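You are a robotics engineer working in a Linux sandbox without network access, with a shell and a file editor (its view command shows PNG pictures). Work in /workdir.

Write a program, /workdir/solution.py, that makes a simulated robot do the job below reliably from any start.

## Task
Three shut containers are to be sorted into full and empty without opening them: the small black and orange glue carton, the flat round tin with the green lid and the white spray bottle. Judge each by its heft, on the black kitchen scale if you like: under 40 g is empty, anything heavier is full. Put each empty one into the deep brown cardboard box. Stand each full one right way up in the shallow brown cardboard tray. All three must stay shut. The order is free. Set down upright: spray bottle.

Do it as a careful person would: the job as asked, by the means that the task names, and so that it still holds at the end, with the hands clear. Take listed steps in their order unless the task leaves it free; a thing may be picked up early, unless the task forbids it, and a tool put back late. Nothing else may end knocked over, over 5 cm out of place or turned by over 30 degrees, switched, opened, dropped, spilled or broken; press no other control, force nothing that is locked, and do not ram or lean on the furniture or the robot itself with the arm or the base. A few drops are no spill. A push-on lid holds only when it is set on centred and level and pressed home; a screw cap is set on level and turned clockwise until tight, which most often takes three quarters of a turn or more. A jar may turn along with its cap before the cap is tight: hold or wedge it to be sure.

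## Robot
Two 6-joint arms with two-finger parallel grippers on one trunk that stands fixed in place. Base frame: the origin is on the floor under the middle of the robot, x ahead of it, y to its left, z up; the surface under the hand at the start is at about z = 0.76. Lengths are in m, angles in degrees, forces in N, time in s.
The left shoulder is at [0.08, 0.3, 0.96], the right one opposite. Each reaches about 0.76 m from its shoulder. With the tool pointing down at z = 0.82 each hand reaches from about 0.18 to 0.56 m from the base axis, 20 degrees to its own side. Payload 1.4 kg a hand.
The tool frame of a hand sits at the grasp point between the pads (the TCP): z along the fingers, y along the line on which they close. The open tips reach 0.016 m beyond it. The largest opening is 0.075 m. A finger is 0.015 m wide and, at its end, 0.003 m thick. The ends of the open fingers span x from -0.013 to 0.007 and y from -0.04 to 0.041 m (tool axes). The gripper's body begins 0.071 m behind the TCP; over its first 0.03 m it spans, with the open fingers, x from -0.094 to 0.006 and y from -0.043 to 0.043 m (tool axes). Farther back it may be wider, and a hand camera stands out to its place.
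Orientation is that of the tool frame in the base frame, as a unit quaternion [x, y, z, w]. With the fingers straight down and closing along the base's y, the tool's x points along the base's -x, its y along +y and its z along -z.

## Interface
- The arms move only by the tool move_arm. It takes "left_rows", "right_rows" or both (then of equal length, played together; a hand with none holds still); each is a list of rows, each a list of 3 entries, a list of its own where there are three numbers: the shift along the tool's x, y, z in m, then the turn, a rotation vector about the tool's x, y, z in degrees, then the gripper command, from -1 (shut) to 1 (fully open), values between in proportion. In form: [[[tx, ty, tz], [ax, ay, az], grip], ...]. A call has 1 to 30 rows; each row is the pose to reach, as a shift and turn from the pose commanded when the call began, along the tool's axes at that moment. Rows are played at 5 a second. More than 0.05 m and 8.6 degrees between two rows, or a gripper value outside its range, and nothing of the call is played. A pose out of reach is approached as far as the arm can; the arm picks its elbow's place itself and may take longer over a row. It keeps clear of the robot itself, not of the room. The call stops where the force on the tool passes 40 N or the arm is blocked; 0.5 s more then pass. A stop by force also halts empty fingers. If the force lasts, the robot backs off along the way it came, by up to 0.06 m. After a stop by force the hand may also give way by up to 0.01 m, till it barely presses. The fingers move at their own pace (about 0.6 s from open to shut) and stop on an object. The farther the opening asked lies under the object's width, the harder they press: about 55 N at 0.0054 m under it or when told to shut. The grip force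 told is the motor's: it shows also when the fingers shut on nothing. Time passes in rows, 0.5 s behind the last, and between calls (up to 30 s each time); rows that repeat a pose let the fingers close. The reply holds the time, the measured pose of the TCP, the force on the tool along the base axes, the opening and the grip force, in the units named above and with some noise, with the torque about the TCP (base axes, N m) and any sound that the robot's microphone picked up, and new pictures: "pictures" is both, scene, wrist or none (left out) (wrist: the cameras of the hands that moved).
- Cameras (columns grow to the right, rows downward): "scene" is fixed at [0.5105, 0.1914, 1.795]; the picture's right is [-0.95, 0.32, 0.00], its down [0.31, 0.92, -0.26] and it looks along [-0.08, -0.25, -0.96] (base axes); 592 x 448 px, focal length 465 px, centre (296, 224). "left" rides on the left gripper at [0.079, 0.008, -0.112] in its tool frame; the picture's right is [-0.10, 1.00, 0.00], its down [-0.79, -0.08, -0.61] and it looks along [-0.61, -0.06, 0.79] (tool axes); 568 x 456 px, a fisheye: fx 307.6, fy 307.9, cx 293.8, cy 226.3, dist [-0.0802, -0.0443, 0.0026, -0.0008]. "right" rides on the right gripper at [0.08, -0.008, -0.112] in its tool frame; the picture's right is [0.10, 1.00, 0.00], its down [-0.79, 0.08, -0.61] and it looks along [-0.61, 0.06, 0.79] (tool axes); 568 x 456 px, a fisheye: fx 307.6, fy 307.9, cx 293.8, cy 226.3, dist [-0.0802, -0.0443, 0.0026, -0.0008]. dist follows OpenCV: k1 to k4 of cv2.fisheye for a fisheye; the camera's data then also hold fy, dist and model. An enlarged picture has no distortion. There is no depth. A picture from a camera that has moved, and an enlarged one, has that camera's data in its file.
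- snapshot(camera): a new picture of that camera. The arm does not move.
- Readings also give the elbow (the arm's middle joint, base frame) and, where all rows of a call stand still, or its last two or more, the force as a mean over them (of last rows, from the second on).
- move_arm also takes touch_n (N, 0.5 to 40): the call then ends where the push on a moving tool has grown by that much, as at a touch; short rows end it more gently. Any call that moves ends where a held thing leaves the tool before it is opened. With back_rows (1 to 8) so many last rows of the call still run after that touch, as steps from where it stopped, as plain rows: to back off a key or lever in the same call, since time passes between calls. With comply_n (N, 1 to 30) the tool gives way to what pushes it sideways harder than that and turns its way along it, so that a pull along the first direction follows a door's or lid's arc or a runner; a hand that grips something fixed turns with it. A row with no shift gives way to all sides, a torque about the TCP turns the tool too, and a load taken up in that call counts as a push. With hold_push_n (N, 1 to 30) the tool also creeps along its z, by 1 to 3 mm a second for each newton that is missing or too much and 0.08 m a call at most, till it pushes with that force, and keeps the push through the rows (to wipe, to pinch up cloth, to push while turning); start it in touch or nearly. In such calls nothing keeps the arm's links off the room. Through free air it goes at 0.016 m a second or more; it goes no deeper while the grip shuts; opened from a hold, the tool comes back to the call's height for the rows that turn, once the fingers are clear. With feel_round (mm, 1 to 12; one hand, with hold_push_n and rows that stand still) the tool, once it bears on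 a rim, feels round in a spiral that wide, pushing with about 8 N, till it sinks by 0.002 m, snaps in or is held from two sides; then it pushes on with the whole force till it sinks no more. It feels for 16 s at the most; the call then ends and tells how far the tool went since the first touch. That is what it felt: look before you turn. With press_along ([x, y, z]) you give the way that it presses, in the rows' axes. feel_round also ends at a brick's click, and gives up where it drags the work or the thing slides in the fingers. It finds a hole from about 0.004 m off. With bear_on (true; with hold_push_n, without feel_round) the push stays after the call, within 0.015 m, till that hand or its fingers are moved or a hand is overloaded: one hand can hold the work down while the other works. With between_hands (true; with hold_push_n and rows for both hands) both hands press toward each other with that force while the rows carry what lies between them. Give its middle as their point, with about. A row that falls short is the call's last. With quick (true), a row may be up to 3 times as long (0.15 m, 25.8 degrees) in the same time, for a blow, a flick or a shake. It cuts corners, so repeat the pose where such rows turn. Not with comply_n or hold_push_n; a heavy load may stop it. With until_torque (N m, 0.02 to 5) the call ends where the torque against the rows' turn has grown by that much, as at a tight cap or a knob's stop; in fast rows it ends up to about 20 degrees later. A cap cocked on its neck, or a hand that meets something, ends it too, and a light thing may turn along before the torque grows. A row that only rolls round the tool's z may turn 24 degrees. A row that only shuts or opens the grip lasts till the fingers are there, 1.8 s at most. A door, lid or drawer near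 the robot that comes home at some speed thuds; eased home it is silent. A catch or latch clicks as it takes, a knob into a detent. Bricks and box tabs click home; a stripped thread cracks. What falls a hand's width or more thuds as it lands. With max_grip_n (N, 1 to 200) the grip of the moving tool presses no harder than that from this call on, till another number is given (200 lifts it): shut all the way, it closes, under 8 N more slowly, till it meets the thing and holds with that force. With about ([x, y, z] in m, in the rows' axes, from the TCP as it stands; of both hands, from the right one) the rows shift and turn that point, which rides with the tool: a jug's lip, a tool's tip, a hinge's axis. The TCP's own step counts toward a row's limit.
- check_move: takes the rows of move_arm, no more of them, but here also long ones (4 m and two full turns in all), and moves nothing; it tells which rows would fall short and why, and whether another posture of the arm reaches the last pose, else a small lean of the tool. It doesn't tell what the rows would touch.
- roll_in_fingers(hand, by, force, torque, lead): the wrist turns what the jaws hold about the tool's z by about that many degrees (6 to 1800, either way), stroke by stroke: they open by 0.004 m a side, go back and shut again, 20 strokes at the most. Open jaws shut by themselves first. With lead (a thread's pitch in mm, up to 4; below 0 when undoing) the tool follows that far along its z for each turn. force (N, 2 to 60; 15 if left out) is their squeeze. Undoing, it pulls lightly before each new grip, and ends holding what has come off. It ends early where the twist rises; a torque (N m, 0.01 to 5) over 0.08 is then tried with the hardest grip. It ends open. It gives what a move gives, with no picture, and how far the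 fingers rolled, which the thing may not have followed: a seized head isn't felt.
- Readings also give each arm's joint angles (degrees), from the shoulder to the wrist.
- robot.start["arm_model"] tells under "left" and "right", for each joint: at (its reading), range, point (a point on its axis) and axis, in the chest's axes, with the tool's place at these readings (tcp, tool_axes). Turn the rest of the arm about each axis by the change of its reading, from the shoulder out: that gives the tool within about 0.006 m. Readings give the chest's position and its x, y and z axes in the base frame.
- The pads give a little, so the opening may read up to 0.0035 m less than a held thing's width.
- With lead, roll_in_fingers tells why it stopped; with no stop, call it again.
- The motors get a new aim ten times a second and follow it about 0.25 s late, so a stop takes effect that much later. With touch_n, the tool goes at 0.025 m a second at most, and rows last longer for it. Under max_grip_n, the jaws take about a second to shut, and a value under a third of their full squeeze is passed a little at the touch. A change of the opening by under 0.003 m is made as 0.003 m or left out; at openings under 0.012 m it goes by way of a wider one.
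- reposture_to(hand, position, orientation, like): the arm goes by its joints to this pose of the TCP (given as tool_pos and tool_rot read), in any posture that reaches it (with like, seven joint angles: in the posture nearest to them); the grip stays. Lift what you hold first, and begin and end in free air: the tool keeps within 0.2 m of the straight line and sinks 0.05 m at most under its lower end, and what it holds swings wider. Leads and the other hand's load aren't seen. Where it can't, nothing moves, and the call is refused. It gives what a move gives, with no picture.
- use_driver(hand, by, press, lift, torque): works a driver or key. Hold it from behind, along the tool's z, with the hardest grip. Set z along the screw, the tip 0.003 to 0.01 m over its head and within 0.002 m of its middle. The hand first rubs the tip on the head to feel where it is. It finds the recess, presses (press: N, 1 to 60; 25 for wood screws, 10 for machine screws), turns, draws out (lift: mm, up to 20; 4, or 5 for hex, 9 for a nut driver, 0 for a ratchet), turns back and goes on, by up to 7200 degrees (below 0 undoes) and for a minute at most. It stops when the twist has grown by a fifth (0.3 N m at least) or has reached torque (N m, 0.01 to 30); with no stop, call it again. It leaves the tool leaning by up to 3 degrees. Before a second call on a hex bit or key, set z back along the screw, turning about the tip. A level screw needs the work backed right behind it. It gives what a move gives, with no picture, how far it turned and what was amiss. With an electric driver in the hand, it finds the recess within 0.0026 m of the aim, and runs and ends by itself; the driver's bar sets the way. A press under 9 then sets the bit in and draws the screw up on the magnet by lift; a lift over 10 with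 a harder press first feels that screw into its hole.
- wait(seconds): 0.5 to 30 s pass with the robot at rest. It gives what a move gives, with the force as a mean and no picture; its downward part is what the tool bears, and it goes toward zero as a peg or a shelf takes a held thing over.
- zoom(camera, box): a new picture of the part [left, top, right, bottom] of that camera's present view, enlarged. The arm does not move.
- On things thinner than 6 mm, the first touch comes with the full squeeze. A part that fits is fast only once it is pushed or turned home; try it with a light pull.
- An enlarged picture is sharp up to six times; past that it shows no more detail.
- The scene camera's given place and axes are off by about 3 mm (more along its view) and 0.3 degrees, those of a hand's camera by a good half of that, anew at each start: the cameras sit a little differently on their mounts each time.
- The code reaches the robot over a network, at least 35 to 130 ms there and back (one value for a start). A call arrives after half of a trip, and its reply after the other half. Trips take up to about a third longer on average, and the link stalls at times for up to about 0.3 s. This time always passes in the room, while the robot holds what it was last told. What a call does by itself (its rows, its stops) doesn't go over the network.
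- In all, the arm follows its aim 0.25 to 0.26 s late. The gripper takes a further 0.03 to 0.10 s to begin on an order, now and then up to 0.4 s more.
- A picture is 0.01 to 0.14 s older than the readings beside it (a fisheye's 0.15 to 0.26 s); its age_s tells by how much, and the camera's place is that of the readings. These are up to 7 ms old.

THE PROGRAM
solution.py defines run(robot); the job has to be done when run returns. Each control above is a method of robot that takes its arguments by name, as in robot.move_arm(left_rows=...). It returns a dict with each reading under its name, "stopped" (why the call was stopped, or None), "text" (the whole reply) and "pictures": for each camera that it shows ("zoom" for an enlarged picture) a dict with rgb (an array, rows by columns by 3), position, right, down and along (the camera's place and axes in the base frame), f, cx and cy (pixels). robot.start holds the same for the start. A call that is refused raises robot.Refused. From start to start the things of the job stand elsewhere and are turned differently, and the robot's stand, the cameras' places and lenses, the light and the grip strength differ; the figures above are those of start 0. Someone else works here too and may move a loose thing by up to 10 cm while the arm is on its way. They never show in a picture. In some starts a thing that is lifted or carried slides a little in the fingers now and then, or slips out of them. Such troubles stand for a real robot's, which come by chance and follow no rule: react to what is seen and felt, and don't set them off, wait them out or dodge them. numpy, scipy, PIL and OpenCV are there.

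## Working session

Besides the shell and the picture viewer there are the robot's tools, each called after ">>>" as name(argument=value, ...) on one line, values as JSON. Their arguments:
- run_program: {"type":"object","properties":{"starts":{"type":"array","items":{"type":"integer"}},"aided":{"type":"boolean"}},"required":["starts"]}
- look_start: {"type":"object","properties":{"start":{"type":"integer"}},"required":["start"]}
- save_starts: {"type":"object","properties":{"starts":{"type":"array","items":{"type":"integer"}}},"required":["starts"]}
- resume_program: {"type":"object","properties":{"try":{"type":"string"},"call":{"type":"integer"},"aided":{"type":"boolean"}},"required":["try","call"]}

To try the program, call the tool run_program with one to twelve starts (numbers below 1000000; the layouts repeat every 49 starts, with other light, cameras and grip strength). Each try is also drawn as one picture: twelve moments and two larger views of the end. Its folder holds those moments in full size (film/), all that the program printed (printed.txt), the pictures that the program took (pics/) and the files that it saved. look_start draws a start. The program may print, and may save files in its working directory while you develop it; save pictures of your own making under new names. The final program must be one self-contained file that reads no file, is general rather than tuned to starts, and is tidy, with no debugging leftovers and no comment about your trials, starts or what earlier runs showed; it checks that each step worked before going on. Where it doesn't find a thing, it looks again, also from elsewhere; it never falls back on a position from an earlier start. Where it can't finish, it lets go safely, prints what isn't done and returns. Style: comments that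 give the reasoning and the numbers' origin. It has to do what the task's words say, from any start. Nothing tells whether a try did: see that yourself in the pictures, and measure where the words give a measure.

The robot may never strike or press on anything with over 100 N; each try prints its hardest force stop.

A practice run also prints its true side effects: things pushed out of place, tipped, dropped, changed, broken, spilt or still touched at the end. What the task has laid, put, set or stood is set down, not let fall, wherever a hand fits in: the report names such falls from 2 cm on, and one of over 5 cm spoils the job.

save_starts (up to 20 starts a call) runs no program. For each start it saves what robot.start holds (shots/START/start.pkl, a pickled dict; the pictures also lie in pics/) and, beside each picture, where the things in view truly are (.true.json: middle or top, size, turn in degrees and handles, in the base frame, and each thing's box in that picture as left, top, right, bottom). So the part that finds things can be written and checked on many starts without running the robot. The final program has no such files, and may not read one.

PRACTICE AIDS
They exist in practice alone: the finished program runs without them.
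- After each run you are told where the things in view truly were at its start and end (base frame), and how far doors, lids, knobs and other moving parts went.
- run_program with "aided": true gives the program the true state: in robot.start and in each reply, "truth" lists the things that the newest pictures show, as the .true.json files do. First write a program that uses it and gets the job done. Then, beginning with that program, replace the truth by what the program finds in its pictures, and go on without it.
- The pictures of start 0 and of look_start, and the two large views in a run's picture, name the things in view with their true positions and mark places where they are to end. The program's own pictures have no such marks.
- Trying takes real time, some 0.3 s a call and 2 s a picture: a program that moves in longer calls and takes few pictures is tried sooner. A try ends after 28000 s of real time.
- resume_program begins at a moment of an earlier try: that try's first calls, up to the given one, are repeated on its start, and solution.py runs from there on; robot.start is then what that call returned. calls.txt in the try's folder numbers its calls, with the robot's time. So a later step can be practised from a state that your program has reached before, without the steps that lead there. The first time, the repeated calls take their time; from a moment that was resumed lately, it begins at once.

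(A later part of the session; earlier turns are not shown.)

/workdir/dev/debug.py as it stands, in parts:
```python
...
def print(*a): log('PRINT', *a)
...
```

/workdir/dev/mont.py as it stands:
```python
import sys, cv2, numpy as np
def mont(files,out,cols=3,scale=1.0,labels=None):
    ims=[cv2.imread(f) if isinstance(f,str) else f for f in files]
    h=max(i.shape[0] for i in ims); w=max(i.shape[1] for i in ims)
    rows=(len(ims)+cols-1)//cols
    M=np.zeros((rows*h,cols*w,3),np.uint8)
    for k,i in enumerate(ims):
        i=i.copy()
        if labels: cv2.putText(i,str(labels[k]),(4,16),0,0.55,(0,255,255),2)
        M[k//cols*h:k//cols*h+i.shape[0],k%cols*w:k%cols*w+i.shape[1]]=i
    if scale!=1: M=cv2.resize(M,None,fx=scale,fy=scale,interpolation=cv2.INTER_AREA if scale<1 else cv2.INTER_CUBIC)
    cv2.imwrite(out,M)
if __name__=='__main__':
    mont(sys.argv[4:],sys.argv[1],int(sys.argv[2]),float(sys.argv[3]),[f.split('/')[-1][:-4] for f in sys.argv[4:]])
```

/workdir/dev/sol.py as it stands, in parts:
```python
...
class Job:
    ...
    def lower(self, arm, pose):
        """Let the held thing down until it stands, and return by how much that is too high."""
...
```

View /workdir/runs/050_start165/film.png

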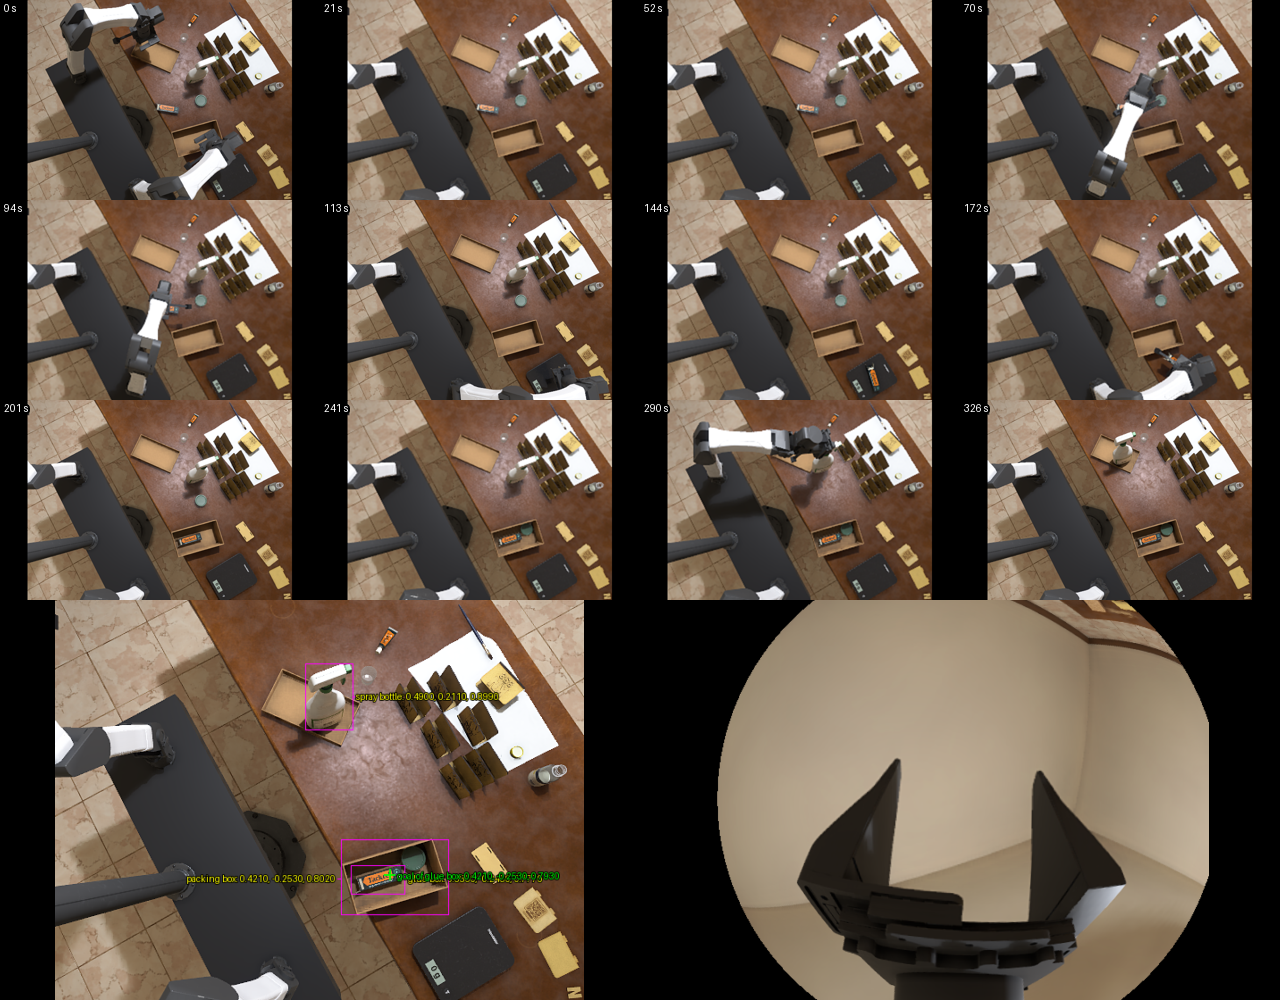

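```bash
cd /workdir; sed -n 55,125p runs/049_start163/calls.txt | tr '\n' ';'; cat > solution.py <<'E'
def run(robot):
    s = robot.start
    print({k: s[k] for k in ("time_s", "right_finger_gap", "right_gripper_force", "right_tool_pos", "right_contact_force")})
    print([l for l in s["text"].split("\n") if "sound" in l.lower() or "heard" in l.lower() or "crack" in l.lower()])
E
echo; cat src/40_plan.py
```

```text
55 141.3 s snapshot;56 144.7 s move_arm;57 147.0 s move_arm;58 147.1 s snapshot;59 150.6 s move_arm;60 153.0 s move_arm;61 157.8 s move_arm;62 159.8 s move_arm;63 164.1 s move_arm;64 168.1 s move_arm;65 168.2 s snapshot;66 168.7 s snapshot;67 170.8 s move_arm;68 174.4 s move_arm;69 176.4 s move_arm;70 177.3 s reposture_to;71 178.5 s move_arm;72 181.5 s move_arm;73 181.7 s snapshot;74 186.5 s move_arm;75 186.7 s snapshot;76 188.3 s zoom;77 188.5 s zoom;78 188.7 s snapshot;79 194.2 s move_arm;80 195.0 s reposture_to;81 196.7 s move_arm;82 196.8 s snapshot;83 202.1 s move_arm;84 202.2 s snapshot;85 204.9 s move_arm;86 207.1 s move_arm;87 207.2 s snapshot;88 210.2 s move_arm;89 211.6 s move_arm;90 214.0 s move_arm;91 218.4 s move_arm;92 220.3 s move_arm;93 225.3 s move_arm;94 225.5 s snapshot;95 225.9 s snapshot;96 228.1 s move_arm;97 231.9 s move_arm;98 234.2 s move_arm;99 235.0 s reposture_to;100 236.2 s move_arm;101 239.3 s move_arm;102 239.5 s snapshot;103 247.2 s move_arm;104 248.0 s reposture_to;105 249.2 s move_arm;106 249.3 s snapshot;107 256.3 s move_arm;108 256.5 s snapshot;109 258.4 s move_arm;110 260.6 s move_arm;111 260.7 s snapshot;112 262.6 s move_arm;113 264.8 s move_arm;114 266.8 s move_arm;115 268.9 s move_arm;116 275.1 s move_arm;117 275.2 s snapshot;118 275.7 s snapshot;119 278.0 s move_arm;120 280.0 s move_arm;121 282.0 s move_arm;122 282.9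 s reposture_to;123 284.1 s move_arm;124 287.1 s move_arm;125 287.3 s snapshot;
# ---------------------------------------------------------------------------------------------
# Planning
# ---------------------------------------------------------------------------------------------

FIXTURES = ("box", "tray", "scale")
CONTAINERS = ("carton", "tin", "bottle")
# Light card can dent from 5 N on, and the jaws pass their limit by up to 4 N at the touch, so the
# carton gets very little. The full bottle hangs on friction alone and gets all.
GRIP_FORCE = {"carton": 2, "tin": 22, "bottle": 70}
CLUTTER_HEIGHT = 0.08              # other things on the table (card holders, cups) are lower
CARRY_MARGIN = 0.018               # the place of a thing in hand is known to a centimetre or so
SKIM = 0.013                       # a carry this close over the bare table still clears it
# By its height and width an upturned tin topples right way up once it is tipped by 74 degrees.
# Just over the table the hand can lean 45 degrees either way, which leaves little more than that.
TIP_OVER = rad(85)
TRUNK = [Thing(name, [0, 0, 0], 0, Shape([Part(block(*size))])) for name, size in
         (("chest", (-0.08, 0.15, -0.385, 0.385, 0.8, 0.9)), ("mast", (-0.03, 0.09, -0.05, 0.05, 0.9, 1.8)))]
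# How widely to keep off things, in the order in which it is tried: a factor on all margins, and
# extra berths. The bottle tips at under a newton; the box's rim would only flex at a graze.
MARGINS = ((1, {"bottle": 0.01}), (0.5, {"bottle": 0.01}), (0.5, {}), (0.2, {}), (0.2, {"box": -0.005}))


def carried_along(pose, before, after):
    """A pose that keeps its place relative to a thing whose known place has changed."""
    return np.r_[after.world(before.local(pose[:3])), pose[3] + wrap(after.yaw - before.yaw), pose[4]]


class Grasp:
    """A way to take a thing: the pose, the way there, the openings, and how the thing then hangs."""

    def __init__(self, thing, spot, tips, heading, tilt, width, gap, cost, square=True, deeper=0.0):
        """The fingertips reach down to `tips` over the thing's foot, either side of `spot` in it.

        `square`: the pads close on flat sides, which turns the thing into line with them.
        """
        axes = pose_axes(np.array([0, 0, 0, heading, tilt]))
        pad = axes @ [-0.003, 0, 0.009] - deeper * turn(2, heading)[:, 0]
        lowest = (finger_outline(0)[0][:4] @ axes[2]).min()
        tcp = thing.world([*spot, tips]) - [pad[0], pad[1], lowest]
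        self.pose = np.r_[tcp, heading, tilt]
        # Flat things are taken from straight above, a tall one along the fingers but never from below.
        self.back = np.r_[np.maximum(-0.075 * axes[:, 2], [-1, -1, 0]) if tips > 0.1 else 0.06 * UP, 0, 0]
        self.width, self.gap, self.cost, self.square = width, gap, cost, square
        self.release = min(gap, width + (0.035 if tips > 0.1 else 0.012))
        yaw = thing.yaw - heading
        aligned = np.pi * round(yaw / np.pi) if square else yaw
        offset = turn(2, -heading) @ (thing.world([*spot, 0]) - tcp) - turn(2, aligned) @ [*spot, 0]
        self.held = Thing(thing.name, offset, aligned, thing.shape)
        self.taken, self.route, self.slipped = thing, None, False
        self.swing = 0.9 * deeper      # held beyond its axis, a tall thing swings its foot out that far

    def follow(self, thing):
        """Shift the grasp to the thing as it has been seen anew."""
        self.back[:3] = turn(2, thing.yaw - self.taken.yaw) @ self.back[:3]
        self.pose, self.taken = carried_along(self.pose, self.taken, thing), thing

    def closed_at(self, pose):
        """The fingers centre the thing between them, but the rest of a miss stays in the hold."""
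        miss = (pose - self.pose)[:3] @ turn(2, self.pose[3])
        self.held, self.pose = self.held.moved([self.swing - miss[0], 0, -miss[2]]), pose

    def backed_off(self, pose):
        """Where the opened hand goes from this pose to get clear of the thing."""
        return pose + np.r_[turn(2, pose[3] - self.pose[3]) @ self.back[:3], 0, 0]

    def thing_at(self, pose):
        return Thing(self.held.name, pose[:3] + turn(2, pose[3]) @ self.held.place,
                     pose[3] + self.held.yaw, self.held.shape)

    def pose_for(self, places, headings):
        """The poses that put the held thing at these places."""
        return np.c_[places - turn(2, headings) @ self.held.place, headings,
                     np.full(len(headings), self.pose[4])]

    def held_points(self):
        """Points all over the held thing, in the tool frame."""
        return self.held.world(self.held.shape.skin) @ turn(1, np.pi - self.pose[4])


def grasps_for(thing, side):
    """Ways to take a thing, with a cost that prefers a forgiving grasp and an easy posture."""
    bearing = np.arctan2(*(thing.place - arm_base(side))[1::-1])
    around = bearing + rad(np.arange(-100, 101, 10))
    if thing.name == "carton":
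        # High up and across its width: that leaves the hand's wide part above the deep box's rim.
        # Where reach or room is short, the hand may take it near an end, or come askew: the fingers
        # then turn it into line.
        ways = [(0, 0, 0.052), *itertools.product((0, -0.04, 0.04), (0, -15, 15, -30, 30), [WIDE_OPEN])]
        for flip, tilt, (along, skew, gap) in itertools.product((0, np.pi), range(-30, 51, 10), ways):
            yield Grasp(thing, (along - 0.002, 0), 0.009, thing.yaw + flip + rad(skew), rad(tilt), 0.034, gap,
                        abs(tilt) / 50 + abs(skew) / 5 + 75 * abs(along) + (gap < WIDE_OPEN))
    elif thing.name == "tin":
        # The lid is wider than the body, so the pads must come down over its skirt.
        for heading, tilt in itertools.product(around, (10, 18, 25, 31, 38, 45)):
            yield Grasp(thing, (0, 0), 0.003, heading, rad(tilt), 0.066, WIDE_OPEN,
                        abs(heading - bearing) + abs(tilt - 25) / 50, square=False)
    else:
        # By the head's flat sides, over the neck and well behind the trigger: it then hangs plumb.
        for flip, skew, tilt, deeper in itertools.product((0, np.pi), (0, -10, 10, -20, 20, -28, 28),
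                                                          (35, 48, 60, 75, 88), (0.008, 0)):
            yield Grasp(thing, (0, 0), 0.234, thing.yaw + flip + rad(skew), rad(tilt), 0.024, WIDE_OPEN,
                        abs(skew) / 12 + abs(tilt - 60) / 50 + 0.3 * (not deeper), deeper=deeper)
        # Where the arm can't line up with the head, the round collar can be taken from the side.
        # Pointing a little upwards keeps the fingers' sloping backs under the head's tail.
        for heading, tilt, gap in itertools.product(around, (100, 110), (0.075, 0.06, 0.05)):
            yield Grasp(thing, (0, 0), 0.191, heading, rad(tilt), 0.0324, gap, 4 - 10 * gap, square=False)


def strain(joints):
    """A cost for postures near the joints' limits, where corrections would run out of room."""
    spare = np.minimum(joints - JOINT_LOW, JOINT_HIGH - joints).min(axis=(-1, -2))
    return np.maximum(0, 1 - spare / rad(20)) ** 2 * 3


class Planner:
    """Collision-free moves among the known things."""

    def __init__(self, things):
        self.things = things
        self.first_seen = {}
        self.care, self.berths = MARGINS[0]
        self.random = np.random.default_rng(0)
        self.tried = []                # (name, pose) of the grasps begun, ("spot", pose) of blocked set-downs
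        self.missed = []               # things, as they were last known before they went missing
        self.unconfirmed = set()       # names of things that may yet prove to be mere likenesses

    def keep_off(self, care, berths):
        """Choose how widely the plans from now on keep off things (see MARGINS)."""
        self.care, self.berths = care, berths

    def last_known(self):
        return {thing.name: thing for thing in [*self.missed, *self.things.values()]}

    def chart(self):
        """Only the ground between the job's things is known to be table, and free of clutter."""
        sure = {name: thing for name, thing in self.things.items() if name not in self.unconfirmed}
        self.first_seen = sure | self.first_seen
        things = [*self.first_seen.values(), *({thing.name: thing for thing in self.missed} | sure).values()]
        footprints = [thing.world(thing.shape.corners)[:, :2] for thing in things]
        self.free = ConvexHull(np.vstack([*footprints, (0, 0.7), (0, -0.7), (0.15, 0)])).equations
        if things:      # a box may overhang the table's edge, but its middle can't
            self.resting = np.vstack([thing.place + ring(0.025, 0.025, 0, count=8) for thing in things])[:, :2]
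            self.table = ConvexHull(self.resting).equations

    def under(self, place):
        """The fixture that a thing at this place stands in or on, or None."""
        for name in FIXTURES:
            fixture = self.things.get(name)
            if fixture and np.all(abs(fixture.local(place)[:2]) < fixture.shape.corners.max(axis=0)[:2]):
                return fixture
        return None

    def level(self, place):
        fixture = self.under(place)
        return TABLE + (fixture.shape.parts[0].corners[:, 2].max() if fixture else 0)

    def settled(self, thing):
        """The thing as it would stand on what is under it."""
        return thing.moved((self.level(thing.place) - thing.place[2]) * UP)

    def clearance(self, arm, joints, gap, grasp=None, ground=None, ignore=None):
        """For each row of joints, how far the arm and what it holds keep from everything.

        `ground` is the place at which the hand works: there the fingertips and the held thing
        may come down to the surface.
        """
        balls = hand_balls(gap)
        low = balls[:, 2] > 0
        slack = np.full(len(balls), 0.07)       # the things are sure to have a hand's room about them
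        if grasp:
            held = grasp.held_points()
            balls = np.vstack([balls, np.c_[held, np.zeros(len(held))]])
            low, slack = np.r_[low, np.ones(len(held), bool)], np.r_[slack, np.full(len(held), 0.025)]
            ignore = grasp.held.name
        shape = joints.shape[:-1]
        joints = joints.reshape(-1, 6)
        result = np.full(len(joints), -1.0)
        valid = ~np.isnan(joints).any(axis=1)
        tcp, axes, links = arm.truly(joints[valid])
        forearm = links[:, 1:2] + (links[:, 2:3] - links[:, 1:2]) * np.linspace(0.4, 1, 5)[:, None]
        points = np.concatenate([tcp[:, None] + balls[:, :3] @ np.swapaxes(axes, 1, 2),
                                 forearm, links[:, 3:]], axis=1)
        radius = np.r_[balls[:, 3], np.full(7, 0.045)]
        low, slack = np.r_[low, np.zeros(7, bool)], np.r_[slack, np.full(7, 0.07)]
        support = None if ground is None else self.under(ground)
        room = points[..., 2] - (TABLE if ground is None else self.level(ground) - 0.1 * low)
        room = np.minimum(room, np.maximum(points[..., 2] - TABLE - CLUTTER_HEIGHT,
                                           inside_by(self.free, points) + slack))
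        for thing in [*TRUNK, *self.last_known().values()]:      # what is missing may still be there
            if thing.name != ignore:
                berth = np.maximum(self.berths.get(thing.name, 0), -radius)
                room = np.minimum(room, thing.distance(points, bare=thing is support) - berth)
        result[valid] = (room - radius).min(axis=1)
        return result.reshape(shape)

    def route(self, arm, goal):
        """A joint path for the empty hand, with as wide a margin as there is one with."""
        paths = (self.grow_route(arm, goal, 0.025 * care) for care in (1, 0.5, 0.2) if care >= self.care)
        return next((path for path in paths if path is not None), None)

    def grow_route(self, arm, goal, margin):
        """Free ways grow from both ends towards random postures until they meet."""
        ends = np.array([arm.joints, goal])
        end_room, end_tcp = self.clearance(arm, ends, arm.gap), forward(arm.side, ends)[0]

        def free_part(a, b):
            path = np.linspace(a, b, 2 + int(abs(b - a).max() / rad(2)))
            # Near its ends the path need only be as free as the ends themselves.
            away = norm(forward(arm.side, path)[0][:, None] - end_tcp, axis=2)
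            need = np.minimum(margin, (end_room - 0.003 + 0.15 * away).min(axis=1))
            blocked = self.clearance(arm, path, arm.gap) < need
            return (path[:int(0.7 * blocked.argmax())], False) if blocked.any() else (path, True)

        high = np.array([np.r_[q[0], PARKED[1:3], q[3:]] for q in ends])
        aims = [ends.mean(axis=0), (ends + high).mean(axis=0) / 2, high[1], high[0]]
        for k in range(150):
            towards_high = ends[k % 2] + self.random.random() * (high[k % 2] - ends[k % 2])
            aims.append(np.clip(towards_high + self.random.normal(0, 0.25, 6), JOINT_LOW, JOINT_HIGH))
        trees = [[ends[:1]], [ends[1:]]]
        for aim in aims:
            met = True
            for tree in trees:
                way = min(tree, key=lambda way: norm(way[-1] - aim))
                more, arrived = free_part(way[-1], aim)
                tree.append(np.vstack([way, more]))
                met &= arrived
            if met:
                path = np.vstack([trees[0][-1], trees[1][-1][::-1]])
                for _ in range(12):                   # cut off detours
                    i, j = np.sort(self.random.choice(len(path), 2, replace=False))
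                    cut, arrived = free_part(path[i], path[j])
                    path = np.vstack([path[:i], cut, path[j + 1:]]) if arrived else path
                return path
        return None

    def vantage(self, arm, target, distance, headings=(0, 20, -20, 45, -45), margin=0.03):
        """A path to where the hand's camera sees the target from that far, beyond the fingertips."""
        bearing = np.arctan2(*(target - arm_base(arm.side))[1::-1])
        for heading, tilt in itertools.product(headings, (5, 15, 25, 35, 45)):
            pose = np.r_[0, 0, 0, bearing + rad(heading), rad(tilt)]
            # 18 degrees off the tool's axis the camera has the widest free view.
            seen = LENS + distance * np.array([-np.sin(rad(18)), 0, np.cos(rad(18))])
            pose[:3] = target - pose_axes(pose) @ seen
            joints = arm.joints_for(pose)
            if self.clearance(arm, joints, arm.gap) > margin:
                path = self.route(arm, joints)
                if path is not None:
                    return path
        return None

    def failures(self, name, poses):
        """How often about the same poses have been tried before, evidently in vain."""
        return sum((norm(poses[..., :3] - pose[:3], axis=-1) < 0.02)
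                   & (norm(wrap(poses[..., 3:] - pose[3:]), axis=-1) < rad(15))
                   for other, pose in self.tried if other == name)

    def takes(self, arm, thing):
        """The grasps that this arm can make, best first."""
        grasps, result = list(grasps_for(thing, arm.side)), []
        ways = arm.joints_for(np.array([[g.pose + share * g.back for share in np.linspace(0, 1, 5)]
                                        + [raised(g.pose, 0.03)] for g in grasps]))
        for grasp, joints in zip(grasps, ways):
            failures = self.failures(thing.name, grasp.pose)
            # The elbow is straight at 14 degrees; near there its friction reads as a large force.
            if np.isnan(joints).any() or joints[:, 2].min() < rad(21 + 9 * self.care) or failures >= 3:
                continue
            room = self.clearance(arm, joints, grasp.gap, ground=thing.place, ignore=thing.name).min()
            # The thing itself: with open fingers on the way in, and with nearly shut ones.
            checks = [(grasp.gap, share) for share in np.linspace(0, 0.6, 6)]
            checks += [] if grasp.square else [(grasp.width + 0.006, 0)]
            fits = min((thing.distance((grasp.pose + share * grasp.back)[:3]
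                                       + hand_balls(gap)[:, :3] @ pose_axes(grasp.pose).T)
                        - hand_balls(gap)[:, 3]).min() for gap, share in checks)
            if room > 0.007 * self.care and fits > 0.002:
                lens = (grasp.pose + grasp.back / 2)[:3] + pose_axes(grasp.pose) @ LENS
                blind = any(other.hides(grasp.pose[None, :3], lens)[0]
                            for other in self.things.values() if other.name != thing.name)
                grasp.cost += (100 * max(0, 0.02 - room) + 200 * max(0, 0.004 - fits) + strain(joints)
                               + failures + 2 * blind)
                result.append(grasp)
        return sorted(result, key=lambda grasp: grasp.cost)

    def spots(self, arm, grasp, goal):
        """Poses that set the held thing down at the goal, and how much each is disliked."""
        if goal not in FIXTURES:
            places = np.array([(x, y, TABLE) for x in np.arange(0.25, 0.7, 0.03)
                               for y in np.arange(-0.3, 0.31, 0.03)])
            places = places[(inside_by(self.table, places) > 0.01) & [not self.under(p) for p in places]]
            costs = 8 * norm(places[:, :2] - [0.42, 0], axis=1)       # both arms reach there with ease
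            headings = rad(np.arange(0, 360, 20))
        else:
            fixture = self.things[goal]
            xs, ys = {"scale": ((0, 0.015, 0.03), (-0.02, 0, 0.02)), "box": ((-0.03, 0, 0.03), (0,)),
                      "tray": (np.arange(-0.07, 0.071, 0.01), (-0.028, 0, 0.028))}[goal]
            # Where the hand doesn't fit down into the box, it lets go as near to the floor as it can.
            zs = (0,) if goal != "box" else (0, 0.015) if self.care > 0.2 else (0, 0.015, 0.028, 0.04)
            local = np.array(list(itertools.product(xs, ys, zs)))
            places = fixture.world(local) + (self.level(fixture.place) - TABLE) * UP
            costs = abs(local) @ [5, 10, 400]
            if goal == "tray":      # at one end, to leave room; a tall thing at the far one
                farther = norm(places[:, :2], axis=1) - norm(fixture.place[:2])
                costs -= 25 * abs(local[:, 0]) + 60 * (grasp.held.shape.height - 0.05) * farther
            headings = fixture.yaw - grasp.held.yaw + rad(np.arange(0, 360, 15))
        count = len(places)
        places, costs = np.repeat(places, len(headings), axis=0), np.repeat(costs, len(headings))
        poses = grasp.pose_for(places, np.tile(headings, count))
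        if goal in FIXTURES:        # wholly within the walls, or on the platform and clear of the display
            foot = grasp.held.world(grasp.held.shape.corners[grasp.held.shape.corners[:, 2] < 0.03])
            foot = fixture.local(poses[:, None, :3] + foot @ np.swapaxes(turn(2, poses[:, 3]), 1, 2))
            most = fixture.shape.corners.max(axis=0)[:2] - (0.005 if goal == "scale" else 0.008)
            least = [DISPLAY_X + 0.026, -most[1]] if goal == "scale" else -most
            on = np.all((foot[..., :2] > least) & (foot[..., :2] < most), axis=(1, 2))
            poses, costs = poses[on], costs[on]
        if goal == "upright":       # on its rim, from where it falls 35 mm onwards
            poses[:, :3] -= 0.018 * turn(2, poses[:, 3])[..., 0]
            poses[:, 4] -= TIP_OVER
            poses[:, 2] = TABLE - (grasp.held_points() @ pose_axes(poses)[:, 2].T).min(axis=0)
        return poses, costs

    def carry(self, arm, grasp, start, end):
        """The lowest way from one pose to another: up, across over the table, and down."""
        foot = -grasp.held.place[2]
        margin = CARRY_MARGIN * self.care / 3
        across = unit((end - start)[1::-1] * [-1, 1])
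        # What slips should land on the table, whose edge faces the robot.
        edge = min(start[0], end[0], self.resting[:, 0].min()) - 0.005 - 0.2 * (1 - self.care)
        # The first height clears the tray's rim by 3 cm, the third the box's.
        for height in TABLE + foot + np.array([0.056, 0.08, 0.112, 0.14, 0.18]):
            up, over = (np.r_[pose[:2], height, pose[3:]] for pose in (start, end))
            if np.isnan(arm.joints_for(up)).any():      # at full stretch it can only rise by coming nearer
                up[:2] += 0.35 * (height - start[2]) * unit(arm_base(arm.side)[:2] - start[:2])
                rise = arm.joints_for(arm.way_to(start, up)[1:])
                if self.clearance(arm, rise, grasp.width, grasp, grasp.thing_at(start).place).min() < margin:
                    continue
            if np.isnan(arm.joints_for(np.vstack([arm.way_to(start, up), arm.way_to(over, end)]))).any():
                continue
            # Beside a wall the ends may be tight, but they must be free above what is below them.
            corners = np.array([up, over, raised(up, -0.012), raised(over, -0.012)])
            ends = self.clearance(arm, arm.joints_for(corners), grasp.width, grasp)
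            if ends[:2].min() < margin or ends.min() < 0:
                continue
            for aside in (0, 0.04, -0.04, 0.08, -0.08, 0.13, -0.13, 0.19, -0.19):
                way = arm.way_to(up, over)
                way[:, :2] += np.outer(np.sin(np.linspace(0, np.pi, len(way))), aside * across)
                joints = arm.joints_for(way)
                if np.isnan(joints).any() or abs(np.diff(joints, axis=0)).max() > 0.35 or way[:, 0].min() < edge:
                    continue
                need = np.minimum(*(ends[k] - 0.002 + 0.2 * norm((way - way[-k])[:, :2], axis=1) for k in (0, 1)))
                need = np.minimum(CARRY_MARGIN, need)       # a graze on the way could hook a light box
                if all(np.all(self.clearance(arm, joints[rows], grasp.width, grasp) >= need[rows])
                       for rows in (np.s_[2::5], np.s_[:])):      # a coarse pass first saves time
                    return way
        return None

    def lowered(self, arm, grasp, way):
        """The same way, but at each point only as high as what lies near it calls for."""
        foot = grasp.thing_at(way[0]).place
        drops = np.arange(0, max(foot[2] - TABLE - SKIM, 0.001), 0.003)
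        postures = arm.joints_for(raised(way[:, None], -drops))
        room = self.clearance(arm, postures, grasp.width, grasp, ground=np.zeros(3))
        # 6 mm more than the usual margin allow for a thing that has slid in the fingers.
        free = room > np.minimum(CARRY_MARGIN + 0.006, room[:, :1]) - 0.002
        drop = drops[np.cumprod(free, axis=1).sum(axis=1) - 1]
        apart = norm(way[:, None, :2] - way[:, :2], axis=2)
        return raised(way, -(drop + 0.8 * apart).min(axis=1))        # rising in time, at about 40 degrees

    def delivery(self, arm, grasp, start, goal, then=None):
        """Where and by which way to set the held thing down: (cost, pose, way across), or None.

        `then` can turn a spot down by the thing as it would stand there.
        """
        poses, costs = self.spots(arm, grasp, goal)
        stages = [raised(poses, dz) for dz in (0, 0.02, 0.045)] + [poses + grasp.back]
        joints = arm.joints_for(np.stack(stages, axis=1))
        costs = costs + strain(joints) + 0.3 * abs(joints[:, 0, 5] - arm.joints_for(start, 1)[5])
        costs = costs + 3 * self.failures("spot", poses)
        able = np.argsort(costs)[:min(400, np.isfinite(costs).sum())]       # NaN is sorted last
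        if not len(able):
            return None
        poses, joints, costs = poses[able], joints[able], costs[able]
        ground = grasp.thing_at(poses[0]).place
        room = np.minimum(self.clearance(arm, joints[:, :3], grasp.release, grasp, ground).min(axis=1),
                          self.clearance(arm, joints[:, 3], grasp.release, None, ground, grasp.held.name))
        wanted = 0.035 if goal == "table" else 0.02
        costs += 200 * np.maximum(0, wanted - room)
        order = [k for k in np.argsort(costs) if room[k] > 0.005 * self.care]
        for k in order[:2] + order[2:60:6]:
            way = self.carry(arm, grasp, start, poses[k])
            if way is not None and (then is None or then(grasp.thing_at(poses[k]))):
                return costs[k] + 10 * (way[0, 2] - poses[k, 2]), poses[k], way
        return None

    def transfer(self, arm, thing, goal, then=None, choices=3):
        """The best grasp by which this arm can bring a thing to the goal: (cost, grasp), or None."""
        plans, tried = [], set()
        for grasp in self.takes(arm, thing):
            # Grasps that hold the thing alike can be delivered alike.
            kind = (grasp.pose[4], grasp.width, round(grasp.held.place[0] / 0.04),
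                    round(np.cos(grasp.held.yaw), 1) * (thing.shape.period > 0))
            if kind not in tried:
                tried.add(kind)
                delivery = self.delivery(arm, grasp, grasp.pose, goal, then)
                grasp.route = delivery and self.route(arm, arm.joints_for(grasp.pose + grasp.back))
                if grasp.route is not None:
                    plans.append((grasp.cost + delivery[0], grasp))
                if len(plans) == choices:
                    break
        return min(plans, key=lambda plan: plan[0], default=None)

    def onward(self, arm, goal):
        """A test of whether that arm could take a thing on to the goal from where it is set down."""
        answers = {}

        def test(thing):
            key = (*thing.place.round(2), round(thing.yaw, 1) * (thing.shape.period > 0))
            if key not in answers and sum(not a for a in answers.values()) < 6:    # else it's hopeless
                answers[key] = self.transfer(arm, thing, goal, choices=1) is not None
            return answers.get(key, False)
        return test

    def plan(self, arms, thing, goal):
        """(arm, grasp, goal, then) of the next move: to the goal, or to within the other arm's reach."""
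        direct = [(plan, arm) for arm in arms if (plan := self.transfer(arm, thing, goal))]
        if direct:
            (_, grasp), arm = min(direct, key=lambda option: option[0][0])
            return arm, grasp, goal, None
        finisher = min(arms, key=lambda arm: norm(self.things.get(goal, thing).place - arm_base(arm.side)))
        for arm in sorted(arms, key=lambda arm: arm is finisher):
            plan = self.transfer(arm, thing, "table", self.onward(finisher, goal), choices=1)
            if plan:
                return arm, plan[1], "table", self.onward(finisher, goal)
        return None
```

>>> resume_program(try="049_start163", call=62)

```text
start 163: the program ran to its end; ended at 160 s after 0 calls; force stops 0; side effects: glue box broken; glue box is still touched; picture: runs/051_start163/film.png
truly, at the start (base frame, m): glue box middle [0.447, 0.0, 0.773], turned -180.0 degrees; packing box middle [0.39, -0.212, 0.802], turned -84.0 degrees; needle tin middle [0.55, -0.05, 0.768], turned 90.0 degrees; carton lid top [0.465, 0.34, 0.764], turned -64.0 degrees; spray bottle middle [0.445, 0.127, 0.895], turned 45.0 degrees; box lid middle [0.465, 0.34, 0.772], turned -64.0 degrees; kitchen scale middle [0.48, -0.47, 0.769], turned -90.0 degrees; spray bottle trigger middle [0.419, 0.101, 0.985], turned to -0.0 degrees (shut 0.0, open 20.0); kitchen scale tare button middle [0.394, -0.525, 0.779], slid to -0.0 (shut 0.0, open 0.002); mixing cup middle [0.65, 0.3, 0.781], turned 90.0 degrees; slotted base middle [0.67, -0.31, 0.763], turned 94.0 degrees; tin lid middle [0.55, -0.05, 0.774], turned 90.0 degrees; glue box flap middle [0.497, 0.0, 0.777], turned to 90.0 degrees (shut 90.0, open 0.0); glue cap middle [0.72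, 0.356, 0.771], turned -144.0 degrees; napkin holder middle [0.715, 0.175, 0.797], turned 88.0 degrees; engraved panel middle [0.708, -0.473, 0.761], turned 96.0 degrees
truly, at the end (base frame, m): glue box middle [0.491, 0.035, 0.78], turned 173.0 degrees; packing box middle [0.39, -0.212, 0.802], turned -84.0 degrees; needle tin middle [0.55, -0.05, 0.768], turned 90.0 degrees; carton lid top [0.465, 0.34, 0.764], turned -64.0 degrees; spray bottle middle [0.445, 0.127, 0.895], turned 45.0 degrees; glue box flap middle [0.541, 0.029, 0.784], turned to 90.0 degrees (shut 90.0, open 0.0); tin lid middle [0.55, -0.05, 0.774], turned 90.0 degrees; napkin holder middle [0.728, 0.05, 0.797], turned 86.0 degrees; napkin holder middle [0.715, -0.075, 0.797], turned 93.0 degrees; spray bottle trigger middle [0.419, 0.101, 0.985], turned to -0.0 degrees (shut 0.0, open 20.0); napkin holder middle [0.715, 0.175, 0.797], turned 88.0 degrees; napkin holder middle [0.792, -0.077, 0.797], turned 89.0 degrees; mixing cup middle [0.65, 0.3, 0.781], turned 90.0 degrees; napkin holder middle [0.835, 0.029, 0.798], turned 84.0 degrees; box lid middle [0.465, 0.34, 0.772], turned -64.0 degrees; napkin holder middle [0.815, 0.157, 0.798], turned 86.0 degrees
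truly, parts that move: spray bottle trigger turns from 0 (shut) to 20 (open) degrees: -0 at the start, -0 to -0 on the way, -0 at the end; kitchen scale tare button slides from 0 (shut) to 2 (open) mm: -0 at the start, -0 to -0 on the way, -0 at the end; glue box flap turns from 90 (shut) to 0 (open) degrees: 90 at the start, 90 to 90 on the way, 90 at the end
{'time_s': 159.8, 'right_finger_gap': 0.0306, 'right_gripper_force': 5.8, 'right_tool_pos': [0.5214, 0.0339, 0.7931], 'right_contact_force': [3.7, 2.2, -2.4]}
[]
```

```bash
cd /workdir; cat > solution.py <<'E'
def run(robot):
    s = robot.start
    print(s["text"][:900])
E
python3 dev/mont.py /tmp/m.png 2 1 $(ls runs/049_start163/pics/*right*.png | sed -n '7,10p'); ls runs/049_start163/pics | head -40 | tr '\n' ' '
```

```text
000_left.json 000_left.png 000_right.json 000_right.png 000_scene.json 000_scene.png 011_scene.json 011_scene.png 012_zoom.json 012_zoom.png 013_zoom.json 013_zoom.png 014_zoom.json 014_zoom.png 015_zoom.json 015_zoom.png 016_zoom.json 016_zoom.png 017_zoom.json 017_zoom.png 019_zoom.json 019_zoom.png 020_zoom.json 020_zoom.png 023_left.json 023_left.png 026_left.json 026_left.png 032_right.json 032_right.png 035_right.json 035_right.png 037_right.json 037_right.png 042_scene.json 042_scene.png 045_right.json 045_right.png 048_right.json 048_right.png 
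```

>>> resume_program(try="049_start163", call=61)

```text
start 163: the program ran to its end; ended at 158 s after 0 calls; force stops 0; side effects: glue box broken; glue box is still touched; picture: runs/052_start163/film.png
truly, at the start (base frame, m): glue box middle [0.447, 0.0, 0.773], turned -180.0 degrees; packing box middle [0.39, -0.212, 0.802], turned -84.0 degrees; needle tin middle [0.55, -0.05, 0.768], turned 90.0 degrees; carton lid top [0.465, 0.34, 0.764], turned -64.0 degrees; spray bottle middle [0.445, 0.127, 0.895], turned 45.0 degrees; box lid middle [0.465, 0.34, 0.772], turned -64.0 degrees; kitchen scale middle [0.48, -0.47, 0.769], turned -90.0 degrees; spray bottle trigger middle [0.419, 0.101, 0.985], turned to -0.0 degrees (shut 0.0, open 20.0); kitchen scale tare button middle [0.394, -0.525, 0.779], slid to -0.0 (shut 0.0, open 0.002); mixing cup middle [0.65, 0.3, 0.781], turned 90.0 degrees; slotted base middle [0.67, -0.31, 0.763], turned 94.0 degrees; tin lid middle [0.55, -0.05, 0.774], turned 90.0 degrees; glue box flap middle [0.497, 0.0, 0.777], turned to 90.0 degrees (shut 90.0, open 0.0); glue cap middle [0.72, 0.356, 0.771], turned -144.0 degrees; napkin holder middle [0.715, 0.175, 0.797], turned 88.0 degrees; engraved panel middle [0.708, -0.473, 0.761], turned 96.0 degrees
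truly, at the end (base frame, m): glue box middle [0.492, 0.035, 0.773], turned 173.0 degrees; packing box middle [0.39, -0.212, 0.802], turned -84.0 degrees; needle tin middle [0.55, -0.05, 0.768], turned 90.0 degrees; carton lid top [0.465, 0.34, 0.764], turned -64.0 degrees; spray bottle middle [0.445, 0.127, 0.895], turned 45.0 degrees; glue box flap middle [0.542, 0.029, 0.777], turned to 90.0 degrees (shut 90.0, open 0.0); tin lid middle [0.55, -0.05, 0.774], turned 90.0 degrees; napkin holder middle [0.728, 0.05, 0.797], turned 86.0 degrees; napkin holder middle [0.715, -0.075, 0.797], turned 93.0 degrees; spray bottle trigger middle [0.419, 0.101, 0.985], turned to -0.0 degrees (shut 0.0, open 20.0); napkin holder middle [0.715, 0.175, 0.797], turned 88.0 degrees; napkin holder middle [0.792, -0.077, 0.797], turned 89.0 degrees; mixing cup middle [0.65, 0.3, 0.781], turned 90.0 degrees; napkin holder middle [0.835, 0.029, 0.798], turned 84.0 degrees; box lid middle [0.465, 0.34, 0.772], turned -64.0 degrees; napkin holder middle [0.815, 0.157, 0.798], turned 86.0 degrees
truly, parts that move: spray bottle trigger turns from 0 (shut) to 20 (open) degrees: -0 at the start, -0 to -0 on the way, -0 at the end; kitchen scale tare button slides from 0 (shut) to 2 (open) mm: -0 at the start, -0 to -0 on the way, -0 at the end; glue box flap turns from 90 (shut) to 0 (open) degrees: 90 at the start, 90 to 90 on the way, 90 at the end
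time_s: 157.8
left_tool_pos: [0.204, 0.5063, 1.3109]
left_tool_rot: [-0.379, 0.726, 0.264, 0.51]
left_contact_force: [0.7, 0.0, -0.5]
left_mean force: [0.22, -0.22, -0.15]
left_torque: [0.01, -0.06, 0.05]
left_finger_gap: 0.075
left_gripper_force: 0.1
left_joint angles: [-55.3, -20.2, 0.0, 60.1, 69.9, 89.7, 0.1]
left_elbow: [0.0201, 0.242, 1.2081]
right_tool_pos: [0.5215, 0.0347, 0.785]
right_tool_rot: [0.05, 0.965, -0.008, 0.256]
right_contact_force: [-5.0, -3.7, 0.0]
right_mean force: [-1.66, -1.23, 0.52]
right_torque: [0.03, -0.03, 0.0]
right_finger_gap: 0.0304
right_gripper_force: 1.9
right_joint angles: [38.9, 65.8, 0.0, 49.0, 42.8, 110.0, 40.9]
right_elbow: [0.2629, -0.136, 1.0679]
right joints allow a turn about the tool's z of: [70.0, -160.0]
chest position: [-0.0001, -0.0, 0.9599]
chest axes: [[1.0, 0.0, 0.0], [0.0, 1.0, 0.0], [0.0, 0.0, 1.0]]
heard: crack
```

```bash
cd /workdir; for r in 042_start148 043_start147 044_start148 045_start147 046_start147 047_start148; do echo "== $r"; tail -n 32 runs/$r/solution.py | grep -v "^$" | tail -n 16 | cut -c1-190; cat runs/$r/printed.txt | cut -c1-220 | head -14; done; grep "shut\|SOUND\|TAKE" runs/041_start148/log.txt runs/040_start148/log.txt | cut -c1-170
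```

```text
== 042_start148
def run(robot):
    def grip(g, n=4, **k):
        r = robot.move_arm(right_rows=[[[0, 0, 0], [0, 0, 0], g]] * n, **k)
        heard = [l for l in r["text"].split("\n") if "heard" in l]
        return r["right_finger_gap"] * 1000, r["right_gripper_force"], r["time_s"], heard
    for f in (2, 3, 4, 5, 6, 7, 7.9, 8, 10, 12, 15, 18, 22, 26, 32):
        out = grip(-1, max_grip_n=f); print(f, "gap %.1f force %.1f t %.1f" % out[:3], out[3])
        if out[3]: break
        grip(1, 2)
2 gap 33.6 force 3.5 t 118.5 []
3 gap 33.6 force 3.8 t 123.7 []
4 gap 33.6 force 3.4 t 129.2 []
5 gap 33.6 force 3.7 t 134.5 []
6 gap 33.6 force 4.2 t 140.0 []
7 gap 30.4 force 7.3 t 145.8 ['heard: crack']
== 043_start147
def run(robot):
    def grip(g, n=4, **k):
        r = robot.move_arm(right_rows=[[[0, 0, 0], [0, 0, 0], g]] * n, **k)
        heard = [l for l in r["text"].split("\n") if "heard" in l]
        return r["right_finger_gap"] * 1000, r["right_gripper_force"], r["time_s"], heard
    for f in (2, 3, 4, 5, 6, 7, 7.9, 8, 10, 12, 15, 18, 22, 26, 32):
        out = grip(-1, max_grip_n=f); print(f, "gap %.1f force %.1f t %.1f" % out[:3], out[3])
        if out[3]: break
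        grip(1, 2)
2 gap 33.6 force 3.7 t 113.8 []
3 gap 33.4 force 6.8 t 119.1 []
4 gap 33.4 force 7.9 t 124.6 []
5 gap 33.6 force 3.2 t 130.0 []
6 gap 33.6 force 3.8 t 135.5 []
7 gap 33.3 force 8.0 t 141.0 []
7.9 gap 33.3 force 9.3 t 146.3 []
8 gap 33.4 force 6.7 t 151.8 []
10 gap 33.1 force 12.3 t 157.1 []
12 gap 33.1 force 12.5 t 162.6 []
15 gap 33.1 force 11.4 t 167.9 []
18 gap 33.1 force 14.7 t 173.2 []
22 gap 32.9 force 19.4 t 178.2 []
26 gap 32.1 force 22.7 t 183.1 []
== 044_start148
def run(robot):
    def grip(g, n=4, **k):
        r = robot.move_arm(right_rows=[[[0, 0, 0], [0, 0, 0], g]] * n, **k)
        heard = [l for l in r["text"].split("\n") if "heard" in l]
        return r["right_finger_gap"] * 1000, r["right_gripper_force"], r["time_s"], heard
    for f, gap in [(6, 32.6)] * 3 + [(6, 32.2)] * 3 + [(6, 31.8)] * 2 + [(4, 0)] * 3 + [(3, 0)] * 3 + [(5, 0)] * 3:
        out = grip(2 * gap / 75 - 1, max_grip_n=f)
        r = robot.wait(seconds=3)
        print(f, gap, "gap %.1f force %.1f t %.1f" % out[:3], out[3], "later %.1f %.1f" % (r["right_finger_gap"] * 1000, r["right_gripper_force"]), "crack" in r["text"])
        if out[3]: break
        grip(1, 2)
6 32.6 gap 33.6 force 3.7 t 112.7 [] later 33.6 3.7 False
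6 32.6 gap 33.6 force 3.9 t 121.1 [] later 33.6 4.0 False
6 32.6 gap 32.1 force 0.0 t 130.5 ['heard: crack'] later 32.1 0.0 False
== 045_start147
def run(robot):
    def grip(g, n=4, **k):
        r = robot.move_arm(right_rows=[[[0, 0, 0], [0, 0, 0], g]] * n, **k)
        heard = [l for l in r["text"].split("\n") if "heard" in l]
        return r["right_finger_gap"] * 1000, r["right_gripper_force"], r["time_s"], heard
    for f, gap in [(6, 32.6)] * 3 + [(6, 32.2)] * 3 + [(6, 31.8)] * 2 + [(4, 0)] * 3 + [(3, 0)] * 3 + [(5, 0)] * 3:
        out = grip(2 * gap / 75 - 1, max_grip_n=f)
        r = robot.wait(seconds=3)
        print(f, gap, "gap %.1f force %.1f t %.1f" % out[:3], out[3], "later %.1f %.1f" % (r["right_finger_gap"] * 1000, r["right_gripper_force"]), "crack" in r["text"])
        if out[3]: break
        grip(1, 2)
6 32.6 gap 33.6 force 3.7 t 113.6 [] later 33.6 3.8 False
6 32.6 gap 33.6 force 4.2 t 122.0 [] later 33.6 4.2 False
6 32.6 gap 33.6 force 4.9 t 130.7 [] later 33.6 5.0 False
6 32.2 gap 33.4 force 7.7 t 139.3 [] later 33.4 8.1 False
6 32.2 gap 33.4 force 7.4 t 148.2 [] later 33.4 6.8 False
6 32.2 gap 33.4 force 7.2 t 157.4 [] later 33.4 7.1 False
6 31.8 gap 33.6 force 3.7 t 166.4 [] later 33.6 4.0 False
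6 31.8 gap 33.3 force 8.6 t 175.1 [] later 33.3 8.4 False
4 0 gap 33.6 force 3.1 t 183.7 [] later 33.6 3.2 False
4 0 gap 33.4 force 7.9 t 192.5 [] later 33.4 7.8 False
4 0 gap 33.6 force 3.1 t 201.4 [] later 33.6 3.1 False
3 0 gap 33.6 force 3.0 t 210.1 [] later 33.6 3.5 False
3 0 gap 33.6 force 4.4 t 218.9 [] later 33.6 5.1 False
3 0 gap 33.4 force 6.8 t 227.8 [] later 33.4 6.4 False
== 046_start147
        r = robot.move_arm(right_rows=[[[0, 0, 0], [0, 0, 0], 2 * gap / 75 - 1]] * n, **k)
        return "%.2f/%.1f%s" % (r["right_finger_gap"] * 1000, r["right_gripper_force"], " CRACK" * ("crack" in r["text"]))
    for f in (1, 2):
        out = []
        for k in range(8):
            grip(40 + k * 0.37, 2); out.append(grip(0, max_grip_n=f))
        print("shut", f, *out)
    for f in (3, 7):
        for gap in (36, 34.6, 34.3, 34.0, 33.7, 33.4, 33.1):
            out = []
            for k in range(4):
                grip(40 + k * 0.37, 2); out.append(grip(gap, max_grip_n=f))
            print("to", gap, "limit", f, *out)
    grip(40, 2)
    r = robot.move_arm(right_rows=[[[0, 0, 0], [0, 0, 0], -1]] * 4, max_grip_n=2)
    print(r["text"][:900])
shut 1 33.60/3.6 33.60/5.2 33.40/6.0 33.40/5.6 33.60/5.8 33.40/5.4 33.80/1.6 34.00/1.2
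shut 2 33.60/3.5 34.00/1.2 33.40/6.1 33.40/5.9 33.40/6.4 33.40/6.6 33.40/6.0 33.40/5.7
to 36 limit 3 35.50/0.0 34.60/0.0 34.60/0.1 34.60/0.1
to 34.6 limit 3 35.50/0.1 33.80/2.0 34.00/1.4 34.00/0.4
to 34.3 limit 3 33.60/3.8 34.80/0.0 34.00/0.6 35.20/0.0
to 34.0 limit 3 33.60/3.5 34.00/0.7 34.00/0.7 34.00/0.6
to 33.7 limit 3 33.60/3.5 34.00/1.4 33.40/7.2 34.40/0.0
to 33.4 limit 3 34.40/0.0 33.80/2.2 33.10/11.4 33.40/6.5
to 33.1 limit 3 33.80/2.4 31.20/5.5 CRACK 33.80/0.1 33.80/0.1
to 36 limit 7 35.90/0.1 35.90/0.1 36.90/0.1 36.90/0.0
to 34.6 limit 7 33.80/0.1 35.90/0.0 33.80/0.1 33.80/0.1
to 34.3 limit 7 34.80/0.1 33.60/0.0 34.80/0.1 33.80/0.0
to 34.0 limit 7 32.90/0.1 33.80/0.1 34.80/0.1 33.80/0.0
to 33.7 limit 7 32.90/0.0 33.80/0.1 33.80/0.2 35.00/0.0
== 047_start148
def run(robot):
    def grip(gap, n=4, **k):
        r = robot.move_arm(right_rows=[[[0, 0, 0], [0, 0, 0], 2 * gap / 75 - 1]] * n, **k)
        return "%.1f/%.1f%s" % (r["right_finger_gap"] * 1000, r["right_gripper_force"], " CRACK" * ("crack" in r["text"]))
    for f in (2, 3):
        out = []
        for k in range(12):
            out.append(grip(0, max_grip_n=f))
            if k % 4 == 0:
                robot.move_arm(right_rows=[[[0, 0, -0.002 * min(i, 15 - i)], [0, 0, 0], -1] for i in range(16)]); out.append("(" + grip(0) + ")")
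            grip(75 - k * 0.37, 2)
        print("shut", f, *out)
shut 2 33.6/3.7 (33.6/3.8) 33.6/3.4 33.6/4.0 33.8/0.9 31.2/6.3 (31.2/6.5) 31.5/3.3 31.5/2.9 31.5/3.3 30.8/3.9 CRACK (30.6/4.5) 30.8/3.5 30.6/4.1 30.0/4.0
shut 3 28.9/6.0 (28.9/6.7) 29.3/3.3 29.3/2.7 29.1/5.1 29.1/6.2 (29.1/6.2) 28.9/5.7 28.9/6.6 28.9/6.6 28.7/6.4 (28.7/6.1) 28.3/6.4 28.1/6.6 27.9/7.0
runs/041_start148/log.txt:[ 35  85.5 c 34] TAKE right carton [430.8  77.4 786.4  -1.7  20. ] gap 0.075 cost 0.0 care 1 bottle skew 30
runs/041_start148/log.txt:[ 44 113.2 c 39] SOUND heard: crack
runs/041_start148/log.txt:[ 44 113.2 c 39]    shut gap 30.2 [432.   78.1 783.3  -2.3  20. ]
runs/041_start148/log.txt:[ 66 151.2 c 45] TAKE right carton [ 478.9 -435.   804.4 -106.1   30. ] gap 0.075 cost 0.6 care 1 bottle skew -30
runs/041_start148/log.txt:[ 75 174.2 c 51] TAKE right carton [ 499.2 -510.3  803.8 -104.6   40. ] gap 0.075 cost 0.0 care 1 bottle skew -30
runs/041_start148/log.txt:[ 83 193.3 c 53]    shut gap 31.2 [ 495.4 -514.1  801.  -108.1   40.1]
runs/040_start148/log.txt:[ 37  90.4 c 38] TAKE right carton [430.7  80.9 786.4 -31.7  30. ] gap 0.075 cost 0.7 care 1 bottle skew 0
runs/040_start148/log.txt:[ 47 119.1 c 43]    shut gap 31.0 [432.5  83.2 781.8 -32.5  29.8]
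runs/040_start148/log.txt:[ 72 158.8 c 50] TAKE right carton [ 486.8 -473.5  803.    75.5    0. ] gap 0.075 cost 0.0 care 1 bottle skew -180
runs/040_start148/log.txt:[180 476.5 c160] TAKE right carton [ 443.4 -461.6  803.    60.3    0. ] gap 0.075 cost 0.0 care 1 bottle skew -180
runs/040_start148/log.txt:[188 496.9 c163]    shut gap 31.0 [ 438.5 -461.5  801.3   60.2    0.1]
runs/040_start148/log.txt:[207 528.7 c168] TAKE right tin [548.2 -55.2 780.5  26.6  25. ] gap 0.075 cost 1.2 care 1 bottle skew 27
runs/040_start148/log.txt:[217 552.9 c172]    shut gap 65.5 [546.7 -53.1 779.7  26.7  25.1]
runs/040_start148/log.txt:[238 588.4 c180] TAKE right tin [ 482.5 -476.3  798.5  -22.7   25. ] gap 0.075 cost 0.4 care 1 bottle skew 23
runs/040_start148/log.txt:[246 606.8 c182]    shut gap 65.7 [ 478.8 -476.6  797.2  -22.6   25. ]
runs/040_start148/log.txt:[263 641.8 c186] TAKE left tin [426.2   1.7 780.5 -39.2  25. ] gap 0.075 cost 0.4 care 1 bottle skew -56
runs/040_start148/log.txt:[272 666.1 c188]    shut gap 65.0 [422.7  -1.7 779.7 -39.5  25.1]
runs/040_start148/log.txt:[285 697.3 c192] TAKE left tin [427.4  66.5 780.5 -32.4  25. ] gap 0.075 cost 0.4 care 1 bottle skew -32
runs/040_start148/log.txt:[294 718.2 c195]    shut gap 65.7 [424.3  68.4 778.3 -32.7  24.8]
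runs/040_start148/log.txt:[310 752.9 c201] TAKE left tin [477.6 181.5 779.9  55.1  38. ] gap 0.075 cost 2.8 care 1 bottle skew 55
runs/040_start148/log.txt:[318 772.2 c204]    shut gap 64.8 [475.7 189.1 778.2  55.   38. ]
runs/040_start148/log.txt:[336 800.1 c207] TAKE left bottle [ 616.8   58.5 1008.1  -66.7   60. ] gap 0.075 cost 2.0 care 1 bottle skew 20
runs/040_start148/log.txt:[346 822.8 c210]    shut gap 23.9 [ 621.4   59.9 1011.5  -66.    60.5]
```

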